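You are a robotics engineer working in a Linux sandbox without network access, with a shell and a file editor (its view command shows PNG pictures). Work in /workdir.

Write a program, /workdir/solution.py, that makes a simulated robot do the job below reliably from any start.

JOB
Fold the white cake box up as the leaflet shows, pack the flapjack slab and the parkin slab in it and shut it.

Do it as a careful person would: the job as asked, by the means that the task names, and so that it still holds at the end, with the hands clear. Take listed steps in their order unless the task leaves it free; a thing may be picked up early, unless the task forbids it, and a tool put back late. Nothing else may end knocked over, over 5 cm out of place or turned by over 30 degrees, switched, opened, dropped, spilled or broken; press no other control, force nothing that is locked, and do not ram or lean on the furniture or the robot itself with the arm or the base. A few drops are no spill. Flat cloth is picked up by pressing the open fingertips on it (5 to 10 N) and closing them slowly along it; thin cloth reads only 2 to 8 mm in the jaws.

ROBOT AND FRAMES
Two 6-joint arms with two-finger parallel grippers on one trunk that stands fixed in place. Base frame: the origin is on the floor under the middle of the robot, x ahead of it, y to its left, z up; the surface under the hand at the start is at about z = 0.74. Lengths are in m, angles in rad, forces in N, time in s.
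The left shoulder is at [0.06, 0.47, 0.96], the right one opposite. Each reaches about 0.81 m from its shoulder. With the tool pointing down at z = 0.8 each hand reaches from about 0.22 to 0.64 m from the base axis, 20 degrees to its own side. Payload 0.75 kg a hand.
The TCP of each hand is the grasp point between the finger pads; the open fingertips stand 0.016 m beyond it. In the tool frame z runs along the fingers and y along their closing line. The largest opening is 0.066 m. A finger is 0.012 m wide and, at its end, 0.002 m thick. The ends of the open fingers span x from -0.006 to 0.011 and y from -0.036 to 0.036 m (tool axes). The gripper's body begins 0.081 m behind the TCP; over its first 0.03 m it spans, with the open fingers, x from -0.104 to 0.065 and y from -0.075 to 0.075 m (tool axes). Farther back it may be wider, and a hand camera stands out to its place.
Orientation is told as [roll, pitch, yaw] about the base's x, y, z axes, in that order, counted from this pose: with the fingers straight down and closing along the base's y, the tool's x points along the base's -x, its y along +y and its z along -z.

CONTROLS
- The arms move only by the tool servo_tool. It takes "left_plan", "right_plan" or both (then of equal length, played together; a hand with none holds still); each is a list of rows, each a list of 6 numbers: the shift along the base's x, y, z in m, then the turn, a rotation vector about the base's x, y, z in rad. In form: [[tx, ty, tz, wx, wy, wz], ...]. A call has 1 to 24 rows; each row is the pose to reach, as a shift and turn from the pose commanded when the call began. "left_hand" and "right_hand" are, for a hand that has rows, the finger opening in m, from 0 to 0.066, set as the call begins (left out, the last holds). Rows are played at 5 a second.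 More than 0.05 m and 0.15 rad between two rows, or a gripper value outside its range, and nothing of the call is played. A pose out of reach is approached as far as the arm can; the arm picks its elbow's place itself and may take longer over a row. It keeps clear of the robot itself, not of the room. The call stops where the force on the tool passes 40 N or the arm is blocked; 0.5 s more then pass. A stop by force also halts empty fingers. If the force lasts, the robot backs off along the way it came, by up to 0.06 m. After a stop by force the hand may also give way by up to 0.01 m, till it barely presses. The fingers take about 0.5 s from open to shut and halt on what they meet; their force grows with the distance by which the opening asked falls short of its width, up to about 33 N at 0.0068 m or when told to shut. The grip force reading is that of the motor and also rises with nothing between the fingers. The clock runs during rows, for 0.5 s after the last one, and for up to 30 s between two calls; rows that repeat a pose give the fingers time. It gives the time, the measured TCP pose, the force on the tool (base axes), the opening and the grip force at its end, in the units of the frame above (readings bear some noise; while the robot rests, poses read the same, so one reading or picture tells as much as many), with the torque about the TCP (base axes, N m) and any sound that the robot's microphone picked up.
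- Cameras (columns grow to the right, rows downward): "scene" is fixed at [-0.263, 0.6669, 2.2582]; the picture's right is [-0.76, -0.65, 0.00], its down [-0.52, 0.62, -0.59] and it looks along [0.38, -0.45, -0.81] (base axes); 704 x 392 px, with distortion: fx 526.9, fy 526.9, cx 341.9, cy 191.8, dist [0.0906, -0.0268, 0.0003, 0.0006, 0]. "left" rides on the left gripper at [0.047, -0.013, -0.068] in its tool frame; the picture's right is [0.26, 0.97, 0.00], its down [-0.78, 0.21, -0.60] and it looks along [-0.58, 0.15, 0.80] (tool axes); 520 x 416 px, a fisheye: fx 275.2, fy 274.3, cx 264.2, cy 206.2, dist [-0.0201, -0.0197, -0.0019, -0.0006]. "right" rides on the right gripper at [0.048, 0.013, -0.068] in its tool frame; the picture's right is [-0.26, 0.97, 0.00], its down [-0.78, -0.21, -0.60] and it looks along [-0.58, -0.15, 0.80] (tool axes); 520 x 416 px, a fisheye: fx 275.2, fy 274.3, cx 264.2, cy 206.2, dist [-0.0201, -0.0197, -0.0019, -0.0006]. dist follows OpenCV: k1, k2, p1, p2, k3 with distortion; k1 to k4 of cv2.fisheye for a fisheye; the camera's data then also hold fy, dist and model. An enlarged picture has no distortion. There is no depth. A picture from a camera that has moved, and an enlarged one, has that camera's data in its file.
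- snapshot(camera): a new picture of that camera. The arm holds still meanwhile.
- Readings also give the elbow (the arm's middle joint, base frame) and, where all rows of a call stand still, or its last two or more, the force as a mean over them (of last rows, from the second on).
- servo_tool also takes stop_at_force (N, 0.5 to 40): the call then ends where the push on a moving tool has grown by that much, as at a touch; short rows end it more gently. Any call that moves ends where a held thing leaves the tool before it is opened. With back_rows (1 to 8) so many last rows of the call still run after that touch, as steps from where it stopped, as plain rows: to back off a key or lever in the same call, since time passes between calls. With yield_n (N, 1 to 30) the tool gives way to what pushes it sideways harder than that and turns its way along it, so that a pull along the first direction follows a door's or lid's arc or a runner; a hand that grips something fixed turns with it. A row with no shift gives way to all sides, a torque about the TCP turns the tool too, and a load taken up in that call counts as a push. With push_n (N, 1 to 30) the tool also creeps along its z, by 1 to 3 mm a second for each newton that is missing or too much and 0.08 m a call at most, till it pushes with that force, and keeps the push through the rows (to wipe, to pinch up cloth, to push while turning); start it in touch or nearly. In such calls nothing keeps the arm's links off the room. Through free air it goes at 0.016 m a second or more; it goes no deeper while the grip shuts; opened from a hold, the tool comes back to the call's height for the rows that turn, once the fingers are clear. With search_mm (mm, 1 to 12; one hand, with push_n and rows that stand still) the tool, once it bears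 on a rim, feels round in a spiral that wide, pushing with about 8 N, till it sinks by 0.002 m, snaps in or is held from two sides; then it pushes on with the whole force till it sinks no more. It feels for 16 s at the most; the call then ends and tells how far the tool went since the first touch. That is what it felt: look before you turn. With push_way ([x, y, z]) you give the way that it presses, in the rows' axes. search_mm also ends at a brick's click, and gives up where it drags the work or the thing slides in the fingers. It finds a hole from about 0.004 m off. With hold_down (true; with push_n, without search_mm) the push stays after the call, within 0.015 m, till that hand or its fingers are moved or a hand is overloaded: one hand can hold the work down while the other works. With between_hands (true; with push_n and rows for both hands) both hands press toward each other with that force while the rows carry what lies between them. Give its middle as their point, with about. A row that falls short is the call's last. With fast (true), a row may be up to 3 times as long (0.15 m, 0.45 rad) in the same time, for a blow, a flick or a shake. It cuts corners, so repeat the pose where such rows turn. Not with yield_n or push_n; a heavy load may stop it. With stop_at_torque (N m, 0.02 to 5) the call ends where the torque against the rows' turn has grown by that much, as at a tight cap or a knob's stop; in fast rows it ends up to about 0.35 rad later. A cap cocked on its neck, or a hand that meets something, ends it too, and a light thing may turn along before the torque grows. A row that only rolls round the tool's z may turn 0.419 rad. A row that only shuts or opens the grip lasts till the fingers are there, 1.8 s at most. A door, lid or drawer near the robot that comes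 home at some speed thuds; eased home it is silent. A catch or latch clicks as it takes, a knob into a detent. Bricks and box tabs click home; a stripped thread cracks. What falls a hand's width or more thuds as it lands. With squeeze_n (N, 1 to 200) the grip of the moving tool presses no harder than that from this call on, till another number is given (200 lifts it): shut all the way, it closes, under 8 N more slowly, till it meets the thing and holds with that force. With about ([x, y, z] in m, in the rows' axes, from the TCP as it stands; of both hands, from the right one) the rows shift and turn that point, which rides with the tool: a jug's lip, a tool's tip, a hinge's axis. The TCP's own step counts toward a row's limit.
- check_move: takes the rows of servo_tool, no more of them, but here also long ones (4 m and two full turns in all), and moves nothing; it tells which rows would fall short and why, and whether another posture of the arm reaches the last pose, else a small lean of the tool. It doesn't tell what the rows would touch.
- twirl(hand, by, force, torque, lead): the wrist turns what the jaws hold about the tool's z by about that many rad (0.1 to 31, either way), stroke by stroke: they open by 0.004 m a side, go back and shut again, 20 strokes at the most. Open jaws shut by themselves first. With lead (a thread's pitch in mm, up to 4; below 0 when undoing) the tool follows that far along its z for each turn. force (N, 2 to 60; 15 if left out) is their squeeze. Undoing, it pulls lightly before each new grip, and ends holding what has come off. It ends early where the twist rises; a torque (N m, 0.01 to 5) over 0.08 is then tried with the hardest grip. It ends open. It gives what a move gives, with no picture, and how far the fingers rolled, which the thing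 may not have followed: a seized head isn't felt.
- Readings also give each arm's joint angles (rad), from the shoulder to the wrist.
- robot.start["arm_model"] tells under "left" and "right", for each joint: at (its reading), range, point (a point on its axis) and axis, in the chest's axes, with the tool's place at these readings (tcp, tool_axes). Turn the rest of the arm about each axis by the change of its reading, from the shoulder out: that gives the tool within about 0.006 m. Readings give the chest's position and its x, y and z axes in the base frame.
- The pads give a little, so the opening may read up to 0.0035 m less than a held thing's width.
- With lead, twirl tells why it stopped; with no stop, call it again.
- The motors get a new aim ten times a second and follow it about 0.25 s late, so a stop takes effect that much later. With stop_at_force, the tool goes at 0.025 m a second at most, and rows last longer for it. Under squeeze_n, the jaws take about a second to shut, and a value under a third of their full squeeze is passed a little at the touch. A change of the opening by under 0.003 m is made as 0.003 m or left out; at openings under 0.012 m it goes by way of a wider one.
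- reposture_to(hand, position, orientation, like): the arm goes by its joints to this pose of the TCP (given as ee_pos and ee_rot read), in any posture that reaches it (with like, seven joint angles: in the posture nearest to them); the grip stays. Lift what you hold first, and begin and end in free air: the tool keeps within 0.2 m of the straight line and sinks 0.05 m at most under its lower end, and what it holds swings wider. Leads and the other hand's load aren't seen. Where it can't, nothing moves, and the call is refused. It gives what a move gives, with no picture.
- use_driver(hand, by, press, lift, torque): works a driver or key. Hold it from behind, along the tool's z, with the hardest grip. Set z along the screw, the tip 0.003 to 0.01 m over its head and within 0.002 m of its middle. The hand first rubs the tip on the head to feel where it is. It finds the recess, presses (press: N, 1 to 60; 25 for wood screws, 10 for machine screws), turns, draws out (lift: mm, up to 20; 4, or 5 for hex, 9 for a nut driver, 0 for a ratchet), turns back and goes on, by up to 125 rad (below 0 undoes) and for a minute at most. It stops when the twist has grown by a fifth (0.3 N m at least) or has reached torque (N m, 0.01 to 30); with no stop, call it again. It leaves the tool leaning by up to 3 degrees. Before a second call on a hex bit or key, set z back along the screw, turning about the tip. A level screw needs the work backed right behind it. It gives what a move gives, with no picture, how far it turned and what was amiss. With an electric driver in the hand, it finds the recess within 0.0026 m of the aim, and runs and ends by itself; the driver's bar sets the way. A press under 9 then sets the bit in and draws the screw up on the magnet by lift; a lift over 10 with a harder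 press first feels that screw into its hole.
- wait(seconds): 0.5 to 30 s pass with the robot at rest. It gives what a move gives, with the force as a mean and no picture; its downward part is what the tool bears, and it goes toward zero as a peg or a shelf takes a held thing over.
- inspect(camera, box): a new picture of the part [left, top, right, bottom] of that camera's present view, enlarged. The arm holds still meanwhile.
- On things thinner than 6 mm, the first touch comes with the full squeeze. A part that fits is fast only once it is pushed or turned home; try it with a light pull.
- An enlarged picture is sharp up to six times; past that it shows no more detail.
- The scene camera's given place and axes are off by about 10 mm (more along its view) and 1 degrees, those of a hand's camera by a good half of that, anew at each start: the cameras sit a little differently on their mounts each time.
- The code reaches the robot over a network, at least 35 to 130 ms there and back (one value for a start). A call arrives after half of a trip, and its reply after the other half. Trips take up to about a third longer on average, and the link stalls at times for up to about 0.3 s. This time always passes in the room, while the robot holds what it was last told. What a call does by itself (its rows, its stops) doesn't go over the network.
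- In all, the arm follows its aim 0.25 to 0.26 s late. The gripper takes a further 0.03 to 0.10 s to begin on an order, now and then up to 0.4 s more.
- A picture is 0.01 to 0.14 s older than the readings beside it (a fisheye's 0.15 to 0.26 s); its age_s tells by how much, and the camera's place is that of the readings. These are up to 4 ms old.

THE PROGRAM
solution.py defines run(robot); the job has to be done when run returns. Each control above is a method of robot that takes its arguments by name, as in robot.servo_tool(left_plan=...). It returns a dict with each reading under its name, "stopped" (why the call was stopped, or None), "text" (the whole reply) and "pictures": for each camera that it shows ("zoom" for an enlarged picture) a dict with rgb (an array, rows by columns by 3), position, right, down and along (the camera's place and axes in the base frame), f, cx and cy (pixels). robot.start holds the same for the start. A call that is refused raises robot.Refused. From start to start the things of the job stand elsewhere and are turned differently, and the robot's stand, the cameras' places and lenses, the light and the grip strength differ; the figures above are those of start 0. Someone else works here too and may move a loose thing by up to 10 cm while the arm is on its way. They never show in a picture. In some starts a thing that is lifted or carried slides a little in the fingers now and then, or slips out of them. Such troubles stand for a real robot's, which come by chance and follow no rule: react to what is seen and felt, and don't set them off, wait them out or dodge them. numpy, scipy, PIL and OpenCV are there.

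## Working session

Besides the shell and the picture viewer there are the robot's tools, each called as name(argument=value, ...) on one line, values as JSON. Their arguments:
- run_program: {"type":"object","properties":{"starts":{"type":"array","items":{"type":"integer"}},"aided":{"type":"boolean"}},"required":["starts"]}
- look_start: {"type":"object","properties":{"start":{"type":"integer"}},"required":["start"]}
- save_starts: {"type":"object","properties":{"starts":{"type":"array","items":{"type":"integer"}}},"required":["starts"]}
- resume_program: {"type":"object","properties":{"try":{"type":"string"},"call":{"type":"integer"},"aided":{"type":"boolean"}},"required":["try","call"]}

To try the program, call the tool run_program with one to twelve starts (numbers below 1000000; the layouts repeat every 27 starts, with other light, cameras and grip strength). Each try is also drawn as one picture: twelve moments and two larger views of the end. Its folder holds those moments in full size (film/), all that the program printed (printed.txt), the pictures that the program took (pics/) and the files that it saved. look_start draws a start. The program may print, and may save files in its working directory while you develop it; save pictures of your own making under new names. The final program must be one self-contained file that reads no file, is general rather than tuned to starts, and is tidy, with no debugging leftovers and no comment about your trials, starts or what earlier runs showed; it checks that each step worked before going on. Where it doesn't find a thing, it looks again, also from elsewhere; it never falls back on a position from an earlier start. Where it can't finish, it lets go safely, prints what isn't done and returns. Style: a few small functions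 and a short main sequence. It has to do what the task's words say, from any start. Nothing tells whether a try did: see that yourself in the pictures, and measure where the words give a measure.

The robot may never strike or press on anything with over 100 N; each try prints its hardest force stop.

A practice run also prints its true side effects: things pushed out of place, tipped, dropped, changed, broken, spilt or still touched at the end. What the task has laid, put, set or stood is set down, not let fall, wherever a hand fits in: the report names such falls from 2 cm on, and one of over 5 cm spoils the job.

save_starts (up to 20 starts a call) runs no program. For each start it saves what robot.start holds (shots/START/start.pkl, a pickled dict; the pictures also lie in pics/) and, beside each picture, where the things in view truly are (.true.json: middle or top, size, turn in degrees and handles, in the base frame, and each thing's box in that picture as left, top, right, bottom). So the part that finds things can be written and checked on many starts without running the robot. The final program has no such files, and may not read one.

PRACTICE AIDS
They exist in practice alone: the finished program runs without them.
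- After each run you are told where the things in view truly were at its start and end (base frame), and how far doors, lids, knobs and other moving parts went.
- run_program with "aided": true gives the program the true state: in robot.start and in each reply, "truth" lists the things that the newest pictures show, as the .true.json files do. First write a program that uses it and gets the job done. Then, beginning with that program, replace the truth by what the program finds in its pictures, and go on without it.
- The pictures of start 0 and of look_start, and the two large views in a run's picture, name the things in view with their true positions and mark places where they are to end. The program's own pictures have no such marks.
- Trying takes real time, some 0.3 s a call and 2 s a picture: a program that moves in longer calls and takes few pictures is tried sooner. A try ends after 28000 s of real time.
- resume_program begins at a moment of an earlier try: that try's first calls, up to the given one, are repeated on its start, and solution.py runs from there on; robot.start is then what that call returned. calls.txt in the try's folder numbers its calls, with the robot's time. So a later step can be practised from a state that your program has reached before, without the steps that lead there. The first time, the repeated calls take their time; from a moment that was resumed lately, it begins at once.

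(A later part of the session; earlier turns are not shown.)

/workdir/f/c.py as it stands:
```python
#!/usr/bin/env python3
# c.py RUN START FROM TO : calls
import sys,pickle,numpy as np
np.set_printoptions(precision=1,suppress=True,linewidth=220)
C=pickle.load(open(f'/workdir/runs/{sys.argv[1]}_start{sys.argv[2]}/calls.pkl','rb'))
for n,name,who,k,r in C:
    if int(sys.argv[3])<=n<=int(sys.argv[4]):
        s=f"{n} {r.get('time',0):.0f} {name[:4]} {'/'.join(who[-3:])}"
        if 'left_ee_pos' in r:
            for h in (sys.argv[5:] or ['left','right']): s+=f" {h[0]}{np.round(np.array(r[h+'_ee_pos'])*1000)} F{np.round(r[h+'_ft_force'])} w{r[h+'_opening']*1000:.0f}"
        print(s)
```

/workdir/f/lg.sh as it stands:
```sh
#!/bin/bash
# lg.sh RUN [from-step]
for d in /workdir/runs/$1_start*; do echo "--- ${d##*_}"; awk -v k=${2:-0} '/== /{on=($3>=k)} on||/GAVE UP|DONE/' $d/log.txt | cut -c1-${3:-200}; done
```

```bash
cd /workdir/f; ./lg.sh 055 1 170
```

```text
--- start11
90 == 1 folding the far side t=188 min=9
107  look [322.  68.  20.] 0.91 err [-0.6 -0.8  0.1]
138  look [321.  69.  21.] 0.89 err [-1.2 -2.5  0.2] FS=89/83
138 == 2 folding the near side t=280 min=15
156  look [416.  17.   6.] 0.96 err [-0.6  0.1 -0.1]
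187  look [415.  15.   6.] 0.96 err [-2.3 -1.8 -0.3] NS=85/81
187 == 3 folding the near front ear t=371 min=22
196  glance err [-0.3  1.1  0.4] goal err [0.5 0.3 0.6]
211  look [375.  12.  -0.] 0.96 err [-0.  -0.1 -0.1] NFE=80/82
211 == 4 folding the far front ear t=422 min=26
220  glance err [-0.3  0.7  0.1] goal err [ 1.3 -0.9  0.3]
235  look [372.  13.  -0.] 0.96 err [-0.3  0.4  0.2] FFE=81/86
235 == 5 folding the front wall t=473 min=30
246  glance err [0.1 1.3 0.4] goal err [ 0.4 -1.3 -0.1]
285   NOTE ['fold_front_wall', 'seat_tabs'] ['heard: click, click']
298  look [376.  12.   0.] 0.97 err [-0.9  0.9  0. ] FS=93/89 FFE=90/90 front=89/89 top=88/90 inner=88/89 NS=91/90 NFE=90/90
298 == 6 folding the back ears t=556 min=38
311  glance err [-0.9 -1.1 -0.2] goal err [-0.6  0.3  0.4]
331  look [350. -92.  -0.] 0.95 err [0.1 0.7 0.1] FBE=83 NBE=84/82
331 == 7 folding the back wall t=630 min=45
366  look [350. -92.  -1.] 0.90 err [-0.8  1.5 -0. ] base=40/40 top=88/85 inner=88/94
366 == 8 folding the far wing t=692 min=52
397  look [352. -93.   1.] 0.91 err [-1.6 -1.2 -0.3] FW=99/96
397 == 9 folding the near wing t=754 min=57
415  look [ 434. -181.    3.] 0.90 err [-0.4  0.3 -0.1] FBE=83/85
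446  look [ 433. -181.    3.] 0.90 err [-1.5  0.1 -0.2] NW=101/95
446 == 10 folding the flap t=840 min=63
465  look [ 372. -155.   -0.] 0.90 err [-0.2 -0.6 -0.2]
496  look [ 372. -156.   -0.] 0.89 err [-1.6 -2.1 -0.2] flap=83/83
496 == 11 locking the front wall's tabs t=925 min=68
518  look [340. -24.  -0.] 0.94 err [-1.   0.3  0.1] base=0/0 back=39/38
530  look [338. -25.  -1.] 0.92 err [-2.6  0.  -0.1] top=88/89 inner=88/90
530 == 12 packing the slabs t=976 min=71
536  slabs [450. 448. 176.] [ 450. -452.    2.]
592  slabs [306. -20.  86.] [370. -24.  90.]
594  look [339. -25.  -0.] 0.92 err [-0.6  0.   0.1]
594 == 13 shutting the lid t=1100 min=77
648  look [338. -30.  -1.] 0.85 err [-1.4 -4.2 -0. ] back=50/51 lid=56/55
670   NOTE ['shut_lid'] ['stopped in row 5 (left hand): the force on the tool passed its limit at 40 N (the readings are from after the stop); the commanded pose is now t
670  FAILED Failed('stopped in row 5 (left hand): the force on the tool passed its limit at 40 N (the readings are from after the stop); the commanded pose is now ['shut_
680  look [346. -37.  -2.] 0.71 err [-1.4 -0.7  0. ] back=54/53 lid=55/56
680 GAVE UP Failed('stopped in row 5 (left hand): the force on the tool passed its limit at 40 N (the readings are from after the stop); the commanded pose is now the mea
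--- start2
95 == 1 folding the far side t=192 min=9
113  look [347.  73.   8.] 0.96 err [-1.  -0.2 -0.1]
130  look [325.  72.  15.] 0.90 err [-1.3 -1.1 -0. ]
162  look [324.  73.  16.] 0.88 err [-1.2 -0.2 -0.2] FS=88/84 FBE=-7/-7
162 == 2 folding the near side t=322 min=18
179  look [422.  15.   5.] 0.96 err [-1.7 -1.3 -0.2] FFE=-7/-7
210  look [423.  13.   5.] 0.93 err [-3.2 -2.5 -0.5] NS=88/81
210 == 3 folding the near front ear t=411 min=25
218  glance err [-0.7 -0.3  0.1] goal err [-2.2 -3.5  0.2]
234  look [375.  15.   0.] 0.95 err [-1.1  0.  -0. ] NFE=80/80
234 == 4 folding the far front ear t=462 min=30
242  glance err [-0.8 -0.4 -0.2] goal err [ 1.6 -1.7 -0. ]
256  look [371.  13.  -1.] 0.94 err [-0.5 -0.4 -0.1] FFE=79/81
256 == 5 folding the front wall t=511 min=34
267  glance err [-0.7 -0.7  0.1] goal err [-1.5  1.5  0.1]
320  look [378.  12.   0.] 0.94 err [-0.6  4.6 -0.1] front=53/51 top=57/54 inner=83/56
330  glance err [0.6 6.1 0.4] goal err [ 0.   7.9 -0.1]
350   NOTE ['fold_front_wall'] ['stopped in row 4 (left hand): the force on the tool passed its limit at 44 N (the readings are from after the stop); the commanded pose i
350  FAILED Failed('stopped in row 4 (left hand): the force on the tool passed its limit at 44 N (the readings are from after the stop); the commanded pose is now ['fold_
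360  look [378.  10.  -0.] 0.95 err [-0.7  3.9 -0. ] front=50/50 top=56/54 inner=81/56
360 GAVE UP Failed('stopped in row 4 (left hand): the force on the tool passed its limit at 44 N (the readings are from after the stop); the commanded pose is now the mea
--- start21
92 == 1 folding the far side t=185 min=8
110  look [322.  65.  20.] 0.78 err [ 0.5 -0.1 -0.3]
143  look [320.  67.  21.] 0.75 err [-0.7 -0.5 -0.7] FS=92/84 FBE=-9/-7
143 == 2 folding the near side t=282 min=15
161  look [415.  17.   7.] 0.93 err [-0.7  0.3 -0.6] FFE=-7/-7
196  look [415.  17.   7.] 0.93 err [-3.2  0.1 -0.8] NS=91/80
196 == 3 folding the near front ear t=377 min=23
207  glance err [-1.1  1.  -0.3] goal err [-1.2  2.  -0.2]
222  look [375.  11.  -0.] 0.93 err [-0.7  1.3 -0.6] NFE=79/79
222 == 4 folding the far front ear t=430 min=26
231  glance err [-1.5  0.4 -0.3] goal err [1.2 0.9 0. ]
246  look [372.  12.  -1.] 0.92 err [-0.6  1.3 -0.4] FFE=83/85
246 == 5 folding the front wall t=481 min=30
256  glance err [-1.   0.9 -0.3] goal err [3.3 2.6 0.2]
295   NOTE ['fold_front_wall', 'seat_tabs'] ['heard: click, click']
308  look [375.  10.  -0.] 0.92 err [-1.4  1.9 -0.6] FS=91/90 FFE=90/90 front=87/89 top=88/90 inner=88/89 NS=93/89 NFE=90/90
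308 == 6 folding the back ears t=561 min=38
319  glance err [ 1.   0.3 -0.3] goal err [-0.7  0.9 -1. ]
341  look [348. -92.  -0.] 0.86 err [-2.4  0.7 -0.9] FBE=83 NBE=84/83
341 == 7 folding the back wall t=634 min=44
377  look [351. -92.   0.] 0.86 err [ 0.   1.8 -0.5] base=40/40
377 == 8 folding the far wing t=696 min=50
388   NOTE ['catch', 'lift'] ['stopped in row 3 (left hand): the force on the tool passed its limit at 42 N (the readings are from after the stop); the commanded pose is 
388  FAILED Failed('stopped in row 3 (left hand): the force on the tool passed its limit at 42 N (the readings are from after the stop); the commanded pose is now ['fold_
398  look [350. -90.  -0.] 0.83 err [-1.5  0.8 -0.8] FW=-2/1
430  look [352. -87.   1.] 0.77 err [-2.5  1.3 -1. ] FW=100/97
430 == 9 folding the near wing t=798 min=59
452  look [ 436. -177.    3.] 0.87 err [-2.7  1.2 -0.9] FBE=83/85
484  look [ 435. -178.    3.] 0.85 err [-4.   0.6 -1. ] NW=93/94
484 == 10 folding the flap t=889 min=64
502  look [ 373. -152.   -0.] 0.83 err [-0.6  1.1 -0.8]
534  look [ 372. -152.   -0.] 0.75 err [-2.6  1.5 -1.2] flap=78/80
534 == 11 locking the front wall's tabs t=973 min=69
554  look [336. -23.  -0.] 0.79 err [-2.9  1.1 -0.4] base=0/0 back=37/38
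570  look [335. -23.   0.] 0.77 err [-4.1  1.9 -0.1] top=88/89 inner=88/90
570 == 12 packing the slabs t=1025 min=72
576  slabs [454. 452. 178.] [ 450. -448.    4.]
638  slabs [370. -24.  94.] [302. -28.  92.]
640  look [333. -24.   0.] 0.80 err [-1.9  0.2 -0.6]
640 == 13 shutting the lid t=1156 min=79
681   NOTE ['shut_lid'] ['stopped in row 4 (left hand): the held thing left the tool; the commanded pose is now the measured one']
681  FAILED Failed('stopped in row 4 (left hand): the held thing left the tool; the commanded pose is now the measured one') ['shut_lid', 'move', 'move_both', 'play_', 'p
711 GAVE UP Failed('the box cannot be made out') 
--- start5
92 == 1 folding the far side t=187 min=9
110  look [321.  69.  18.] 0.66 err [-1.5 -1.2  0.3]
142  look [320.  72.  19.] 0.62 err [-2.  -0.5  0.3] FS=90/84 FBE=-6/-6
142 == 2 folding the near side t=285 min=16
160  look [420.  15.   5.] 0.96 err [-1.1  0.1 -0. ] FFE=-6/-6
191  look [422.  13.   6.] 0.94 err [-1.3 -0.8 -0.1] NS=85/82
191 == 3 folding the near front ear t=376 min=23
199  glance err [0.2 0.8 0.2] goal err [-2.9 -0.8 -0.2]
213  look [377.  12.   0.] 0.89 err [-0.4  0.6  0.1] NFE=81/81
213 == 4 folding the far front ear t=424 min=27
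221  glance err [ 0.4  0.2 -0.1] goal err [-3.5  0.2 -0.3]
235  look [378.  11.   0.] 0.88 err [-0.1  0.6  0.2] FFE=80/80
235 == 5 folding the front wall t=472 min=30
247  glance err [-0.4  0.4  0.3] goal err [1.3 1.9 0.2]
266   NOTE ['fold_front_wall'] ['stopped in row 4 (right hand): the held thing left the tool; the commanded pose is now the measured one']
266  FAILED Failed('stopped in row 4 (right hand): the held thing left the tool; the commanded pose is now the measured one') ['fold_front_wall', 'move', 'move_both', 'pl
276  look [380.  11.   1.] 0.80 err [-0.1  3.3  0.3] front=100/50 top=22/56 inner=-2/28
286  glance err [2.4 2.8 0.8] goal err [-1.6  3.9  0.1]
303   NOTE ['fold_front_wall'] ['stopped in row 4 (right hand): the force on the tool passed its limit at 46 N (the readings are from after the stop); the commanded pose 
303  FAILED Failed('stopped in row 4 (right hand): the force on the tool passed its limit at 46 N (the readings are from after the stop); the commanded pose is no ['fold_
313  look [382.  16.   2.] 0.80 err [0.7 2.1 0.4] front=93/48 top=29/56 inner=1/29
313 GAVE UP Failed('stopped in row 4 (right hand): the force on the tool passed its limit at 46 N (the readings are from after the stop); the commanded pose is now the me
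--- start8
92 == 1 folding the far side t=193 min=9
110  look [343.  56.  25.] 0.61 err [-0.2 -0.6  0.1]
127  look [322.  67.  20.] 0.57 err [-0.  -0.3  0.1]
155   NOTE ['fold_edge', 'leave'] ['heard: thud, thud, thud']
179  FAILED Failed('the box cannot be made out') ['look']
201 GAVE UP Failed('the box cannot be made out') 
```

```bash
cd /workdir/runs; for s in 11 21 2 5; do echo "-- $s"; grep "fold_front_wall\|seat_tabs" 055_start$s/detail.txt | head -20 | sed 's/fold_front_wall //' | cut -c1-190; done; grep -n "def fold_front_wall" 055_start2/solution.py
```

```text
-- 11
242 1085 l[-84.  14.  18.] F[ 0.  0. -0.] w2 [370.  12.  -1.] FS=83 FFE=86 NS=82 NFE=82
244 1085 l[-81.  14.  18.] F[-3.  3. 13.] w2 [375.  11.   0.] NS=90
247 1089 l[-81.  17.  31.] F[ 3. -4. -1.] w2 [373.   8.  -1.] back=-5 lid=5 base=8
255 1091 r[   2. -152.   68.] F[ 1. -2. -4.] w0 [374.  11.   0.] front=21 top=8 inner=7
257 1092 l[-81.  15.  18.] F[-3.  6. 18.] w2 r[   1. -133.   70.] F[ 0. -3. -4.] w0 [375.  14.   1.] front=45 back=0 lid=-0 NFE=87 base=-0
259 1094 r[   1. -132.   67.] F[-0. -3. -4.] w44 [375.  14.   1.] front=60
261 1095 r[ -0. -68.  40.] F[-4. -4.  7.] w44 [376.  14.   1.] FS=91 FFE=94 front=91 top=98 inner=13 NFE=90
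263 1097 r[  1. -67.  34.] F[-3. -3.  7.] w36 [376.  13.   1.] inner=32
265 1098 r[  0. -63.  18.] F[0. 0. 6.] w28 [375.  12.   0.] FFE=91 inner=51
267 1099 r[  1. -66.  17.] F[-1. -0. 11.] w21 [375.  12.   0.] top=95 inner=64
269 1101 r[  1. -70.  18.] F[1. 0. 5.] w14 [376.  12.   0.] top=75 inner=96
271 1101 r[  0. -71.  18.] F[4. 5. 4.] w12 [376.  12.   0.] top=69 inner=107
273 1101 r[  1. -69.  18.] F[5. 7. 2.] w16 [376.  12.   0.] top=67 inner=104
275 1101 r[  0. -72.  15.] F[-6. -9.  8.] w8 [377.  12.   0.] top=77
277 1102 r[  0. -73.  15.] F[-1. -3. -0.] w30 [377.  12.   0.] inner=102
279 1102 r[  0. -71.  94.] F[ 0. -0. -2.] w30 [377.  11.   0.]
285 seat_tabs 1113 r[ -2. -72.  51.] F[-1. -0. 23.] w0 [377.  11.   0.] top=90 inner=89
287 seat_tabs 1114 r[ -3. -72. 101.] F[ 1.  0. -3.] w0 [377.  11.   0.]
291 1105 l[-84.  19.   9.] F[ 0.  1. -1.] w40 [377.  11.   0.]
293 1105 l[-82.  46. 114.] F[-0. -1. -3.] w40 [377.  11.   0.]
-- 21
252 1085 l[-83.  17.  20.] F[ 0. -1. -0.] w2 [370.  10.  -1.] FS=85 FFE=85 FBE=-7 NS=84 NFE=79
254 1085 l[-81.  18.  20.] F[-2.  4. 15.] w2 [372.   7.  -0.] NS=90
257 1089 l[-82.  21.  31.] F[ 3. -5. -0.] w2 [372.   4.  -1.] back=-5 lid=5 base=7
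264 1091 r[  -2. -152.   67.] F[-1. -1. -5.] w0 [374.   7.  -0.] front=21 top=9 inner=8
266 1092 l[-81.  17.  20.] F[-4.  7. 19.] w2 r[  -3. -135.   70.] F[-1. -4. -3.] w0 [375.  11.   1.] front=45 back=0 lid=-0 NFE=87 base=-0
268 1094 r[  -5. -133.   66.] F[ 0. -2. -3.] w43 [376.  11.   1.] front=60
270 1095 r[ -4. -69.  40.] F[-4. -6.  8.] w43 [376.  11.   1.] FS=91 FFE=94 front=91 top=98 inner=15 NFE=90
272 1097 r[ -3. -67.  33.] F[-3. -4.  7.] w35 [376.  10.   1.] inner=36
274 1098 r[ -3. -64.  19.] F[1. 0. 8.] w29 [375.   9.  -0.] FFE=91 inner=51
276 1099 r[ -3. -68.  19.] F[ 0.  0. 13.] w21 [376.   9.   0.] top=93 inner=68
278 1101 r[ -3. -70.  19.] F[-0. -1.  8.] w14 [376.   9.   0.] top=75 inner=95
280 1101 r[ -3. -72.  19.] F[4. 3. 7.] w12 [376.   9.   0.] FS=88 top=69 inner=107
282 1101 r[ -3. -70.  19.] F[5. 4. 5.] w15 [376.   9.   0.] top=67 inner=104
284 1101 r[ -3. -73.  16.] F[ -7. -10.  11.] w8 [376.   9.   0.] top=76
286 1102 r[ -5. -71.  10.] F[-4. -4.  2.] w30 [376.   9.   0.] inner=102
288 1102 r[ -5. -71.  92.] F[ 1.  1. -3.] w30 [376.   9.   0.]
295 seat_tabs 1113 r[ -5. -71.  53.] F[ 1.  0. 22.] w0 [376.   9.   0.] top=90 inner=89
297 seat_tabs 1114 r[ -7. -72. 101.] F[-0. -0. -3.] w0 [376.   9.   0.]
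301 1105 l[-86.  23.   8.] F[ 0. -2. -2.] w40 [377.   8.   0.]
303 1105 l[-84.  49. 114.] F[-1.  2. -4.] w40 [377.   8.   0.]
-- 2
263 1085 l[-84.  14.  19.] F[-1.  0.  0.] w2 [371.  14.  -1.] FS=84 FFE=81 FBE=-7 NS=84 NFE=80
265 1085 l[-82.  14.  19.] F[-3.  5. 15.] w2 [377.   9.  -0.] NS=91
268 1089 l[-82.  17.  31.] F[ 2. -4. -1.] w2 [376.   6.  -1.] back=-5 lid=5 base=8
275 1091 r[  -1. -153.   68.] F[ 1. -1. -5.] w0 [378.   8.  -0.] front=20 top=9 inner=8
277 1092 l[-82.  15.  19.] F[-2.  8. 18.] w2 r[  -2. -132.   70.] F[-1. -3. -4.] w0 [377.   9.   1.] front=46 back=0 lid=0 NFE=88 base=0
279 1094 r[  -2. -132.   67.] F[ 0. -4. -3.] w44 [378.   9.   1.] FS=82 FFE=84 front=60
281 1095 r[ -2. -67.  39.] F[-4. -5.  5.] w44 [378.   9.   1.] FS=90 FFE=93 front=90 top=97 inner=12 NFE=90
283 1097 r[ -2. -67.  34.] F[-4. -4.  7.] w35 [378.   8.   1.] inner=30
285 1098 r[ -2. -63.  22.] F[1. 1. 9.] w29 [378.   8.   0.] FFE=91 inner=46
287 1099 r[ -1. -68.  20.] F[-1. -1. 14.] w20 [378.   8.   0.] inner=62
289 1101 r[ -1. -69.  21.] F[ 1. -0.  7.] w17 [378.   8.   0.] top=87 inner=77
291 1101 r[ -1. -71.  21.] F[ 2. -1.  7.] w13 [378.   8.   0.] top=74 inner=96
293 1101 r[ -1. -70.  21.] F[3. 2. 5.] w15 [378.   8.   0.] top=71 inner=101
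295 1101 r[ -1. -71.  19.] F[-7. -9. 11.] w12 [378.   8.   0.]
297 1102 r[ -2. -69.  14.] F[-2. -2.  3.] w30 [378.   8.   0.] FS=88 front=88 inner=85
299 1102 r[ -6. -70.  95.] F[-1.  0. -4.] w30 [378.   8.   0.] FS=84 FFE=83 front=51 top=55 inner=56 NFE=88
307 seat_tabs 1113 r[ -2. -69.  50.] F[ 3.  5. 22.] w0 [378.   8.   0.] FS=90 FFE=88 inner=68
309 seat_tabs 1114 r[ -3. -72. 100.] F[-0.  0. -3.] w0 [378.   7.   0.] FS=84 FFE=83 inner=56
313 1105 l[-84.  18.  11.] F[-1.  1. -2.] w40 [378.   7.   0.] NS=83 NFE=81
315 1105 l[-83.  45. 117.] F[-0.  1. -3.] w40 [378.   7.   0.]
-- 5
243 1085 l[-86.  16.  18.] F[ 1. -1. -0.] w2 [382.  11.   0.] FS=84 FFE=80 FBE=-6 NS=85 NFE=81
245 1085 l[-84.  16.  18.] F[-2.  3. 13.] w2 [374.   8.  -0.] NS=90
248 1089 l[-83.  19.  32.] F[ 2. -4. -1.] w2 [373.   5.  -1.] back=-6 lid=6 base=9
256 1091 r[   2. -152.   68.] F[ 1. -2. -6.] w0 [375.   8.  -0.] front=19 top=9 inner=7
258 1092 l[-84.  16.  18.] F[-2.  4. 16.] w2 r[  -1. -133.   71.] F[-1. -3. -3.] w0 [377.  11.   1.] front=45 back=0 lid=0 NFE=88 base=-0
260 1094 r[  -0. -133.   68.] F[-0. -3. -2.] w43 [377.  11.   1.] FS=82 FFE=83 front=59
262 1095 r[ -2. -68.  40.] F[-4. -4.  4.] w44 [378.  11.   1.] FS=90 FFE=90 front=87 top=97 inner=13
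264 1097 r[ -1. -67.  35.] F[-5. -4.  8.] w35 [378.  10.   0.] inner=29
282 1085 l[-86.  19.  20.] F[0. 0. 0.] w2 [385.   8.   1.] FS=84 FFE=82 front=49 top=56 NS=84 NFE=82
284 1085 l[-84.  19.  20.] F[-3.  4. 16.] w2 [377.   6.  -0.] NS=90 NFE=87
287 1089 l[-84.  21.  31.] F[ 3. -2.  0.] w2 [375.   3.  -1.] back=-5 lid=5 base=8
293 1091 r[   9. -147.   70.] F[-2. -1. -4.] w0 [375.   6.  -1.]
295 1092 l[-84.  19.  20.] F[-3.  7. 18.] w2 r[   0. -126.   71.] F[-1. -2. -4.] w0 [379.   8.   1.] back=0 lid=-0 base=-0
297 1094 r[  -0. -126.   67.] F[-1. -0. -3.] w44 [379.   8.   0.]
299 1095 r[ -2. -59.  50.] F[-7. -7. 19.] w44 [379.   7.   0.] FS=90 FFE=88 front=54 top=82 inner=35
301 1097 r[ -2. -61.  48.] F[-12. -12.  25.] w36 [379.   8.   1.] FFE=91 NFE=91
1075:def fold_front_wall(rig, box):
```

```bash
cd /workdir/runs; for s in 11 21; do echo "-- $s"; grep "shut_lid" 055_start$s/detail.txt | sed 's/shut_lid //' | cut -c1-190; done; grep -n "def shut_lid" 055_start11/solution.py; cd ../f; ./c.py 055 5 263 268; ./c.py 055 21 385 389
```

```text
-- 11
603 1252 r[  0. -71.  43.] F[-1.  1. -1.] w14 [339. -25.  -1.]
605 1253 r[  0. -71.  43.] F[2. 4. 2.] w14 [340. -25.  -1.]
615 1255 l[ -1.  78. 173.] F[-4.  4.  0.] w0 [340. -25.  -1.] back=85 lid=6
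617 1256 l[  0.  -0. 127.] F[-3.  6.  2.] w0 [340. -26.  -1.] back=90 lid=44
619 1257 l[-3. -1. 95.] F[ 0. -0.  4.] w0 [340. -25.  -1.] lid=59 NBE=90
621 1259 r[ -0. -72.  44.] F[-2. -2.  1.] w12 [340. -25.  -1.]
623 1259 r[ -0. -72.  45.] F[-5. -6.  8.] w10 [340. -26.  -1.] flap=93
625 1261 l[-3. -4. 85.] F[-4.  7.  4.] w0 [340. -26.  -1.] lid=66 flap=98
627 1261 l[-3. -7. 74.] F[-2.  5.  6.] w0 [340. -26.  -1.] lid=74 flap=100
629 1261 l[-3. -6. 61.] F[-2.  4.  4.] w0 [340. -26.  -1.] lid=83
631 1261 l[-2. -8. 59.] F[-6. 10.  9.] w0 [340. -26.  -1.]
633 1262 r[  1. -71.  42.] F[-1. -4.  4.] w15 [339. -26.  -1.] back=87 lid=90 flap=96 FS=89
635 1263 r[  1. -89.  65.] F[ 2.  2. -4.] w14 [339. -26.  -1.] flap=88
637 1264 l[ -3. -10.  48.] F[-3.  6. 14.] w0 [339. -26.  -1.] back=91 NBE=94
639 1265 l[ -2. -11.  49.] F[-0.  1. -0.] w0 [339. -26.  -1.] NBE=90
641 1265 l[ -1. -12. 112.] F[ 1.  0. -4.] w0 [339. -26.  -1.] back=83 lid=64 flap=83
655 1252 r[ -1. -72.  46.] F[0. 2. 2.] w12 [339. -27.  -1.] NBE=87 back=50 lid=56
657 1253 r[ -0. -72.  46.] F[-0.  1.  7.] w12 [339. -27.  -1.]
666 1255 l[ -1.  77. 170.] F[-3.  4.  0.] w0 [339. -27.  -1.]
668 1256 l[ -0.  -3. 169.] F[-10.  18.  27.] w0 [348. -34.  -4.] back=72 lid=62 base=-10
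-- 21
652 1252 r[ -2. -72.  43.] F[ 1.  1. -0.] w16 [335. -23.   1.]
654 1253 r[ -2. -72.  43.] F[1. 1. 4.] w15 [335. -23.   1.]
661 1255 l[ -3.  78. 172.] F[-4.  4.  0.] w0 [335. -23.   1.] back=86 lid=6
663 1256 l[ -4.   1. 130.] F[-3.  5.  2.] w0 [335. -23.   1.] back=90 lid=44
665 1257 l[-6. -1. 97.] F[ 1. -1.  3.] w0 [335. -23.   0.] lid=59 NBE=90
667 1259 r[ -3. -73.  44.] F[ 1. -1. -2.] w13 [335. -23.   1.] flap=84
669 1259 r[ -2. -73.  45.] F[-2. -2.  5.] w11 [335. -24.   0.] flap=93
671 1261 l[-6. -3. 86.] F[-2.  6.  5.] w0 [335. -24.   0.] lid=66 flap=99
673 1261 l[-6. -4. 86.] F[-8. 17. 17.] w0 [337. -26.   0.] top=90 NBE=93
675 1261 l[-7. -3. 64.] F[-1.  4.  3.] w0 [338. -28.  -0.] lid=82 NBE=90
677 1261 l[-7. -5. 64.] F[-6. 13. 15.] w0 [338. -28.  -0.]
679 1262 r[ -3. -72.  42.] F[-0. -3.  4.] w16 [338. -27.   0.] inner=89 lid=87 flap=104
1234:def shut_lid(rig, box):
263 0 snap fold_front_wall/picture
264 515 serv fold_front_wall l[288.  44. 778.] F[-1.  4. 15.] w2 r[366. -55. 793.] F[-5. -4.  8.] w35
265 0 snap fold_front_wall/picture
266 518 serv fold_front_wall l[288.  43. 777.] F[-0.  0.  1.] w2 r[366. -54. 775.] F[-2. -1.  1.] w28
267 519 serv let_go/leave l[291.  39. 784.] F[ 0.  1. -3.] w14 r[366. -54. 776.] F[-1. -2. -0.] w28
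268 521 serv let_go/leave l[292.  57. 828.] F[ 3. -4. -4.] w14 r[366. -54. 776.] F[-1. -2. -0.] w29
385 715 serv fold_edge/come/reach l[324. -74. 761.] F[-6.  8. 32.] w0 r[ 458. -152.  767.] F[-0. -0. -1.] w44
386 717 serv fold_edge/catch/lift l[324. -74. 761.] F[-5.  8. 31.] w0 r[ 454. -154.  758.] F[-4. -3.  6.] w44
387 718 serv catch/lift l[324. -74. 761.] F[-6. 10. 29.] w0 r[ 448. -154.  758.] F[ 6.  2. -3.] w44
388 719 serv catch/lift l[324. -74. 762.] F[-1.  1.  0.] w0 r[ 447. -154.  758.] F[1. 1. 1.] w44
389 721 serv let_go/leave l[323. -74. 762.] F[ 1. -1.  1.] w0 r[ 448. -152.  761.] F[ 1.  0. -3.] w56
```

View /workdir/runs/055_start21/film.png

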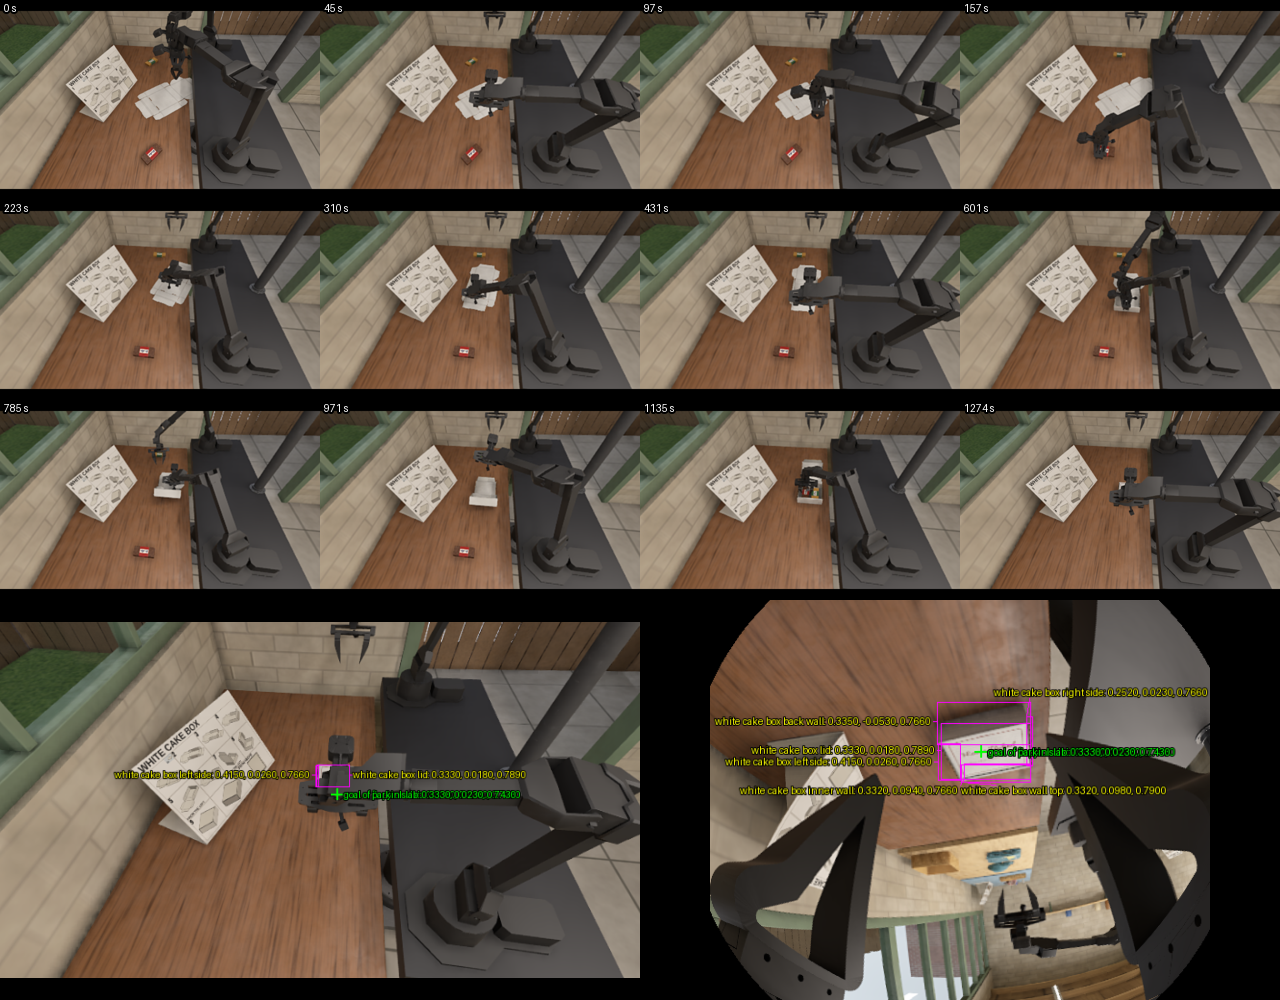

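```bash
cd /workdir; ls; ls f runs | head -150; wc -l f/*.py
```

```text
dev
f
pics
runs
shots
solution.py
start0
f:
a_core.py
b_box.py
c.py
c_see.py
d_moves.py
dry.py
e_steps.py
ed.py
g_main.py
lg.sh
lib.py
mk.py
replay.py
t0.py
t1.py
t2.py
t3.py
t4.py
z_dev.py

runs:
003_start7
004_start11
005_start12
005_start22
006_start13
006_start6
007_start22
008_start11
009_start11
010_start11
011_start11
012_start11
013_start11
014_start11
015_start11
016_start11
017_start11
018_start11
019_start11
020_start11
021_start11
022_start11
023_start11
024_start11
025_start11
026_start11
027_start11
028_start11
029_start11
030_start11
031_start11
032_start11
033_start11
034_start11
035_start11
036_start11
037_start11
038_start11
039_start11
040_start11
041_start11
042_start11
043_start11
044_start11
045_start11
046_start11
047_start11
048_start11
049_start11
050_start11
051_start11
052_start0
052_start12
052_start14
052_start18
052_start23
052_start25
052_start5
052_start7
053_start11
053_start14
054_start0
054_start11
054_start14
054_start18
054_start25
054_start5
055_start11
055_start2
055_start21
055_start5
055_start8
  373 f/a_core.py
   49 f/b_box.py
   11 f/c.py
  265 f/c_see.py
  186 f/d_moves.py
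   70 f/dry.py
  393 f/e_steps.py
    4 f/ed.py
   81 f/g_main.py
   16 f/lib.py
   12 f/mk.py
   34 f/replay.py
    8 f/t0.py
   16 f/t1.py
   28 f/t2.py
   13 f/t3.py
   11 f/t4.py
  108 f/z_dev.py
 1678 total
```

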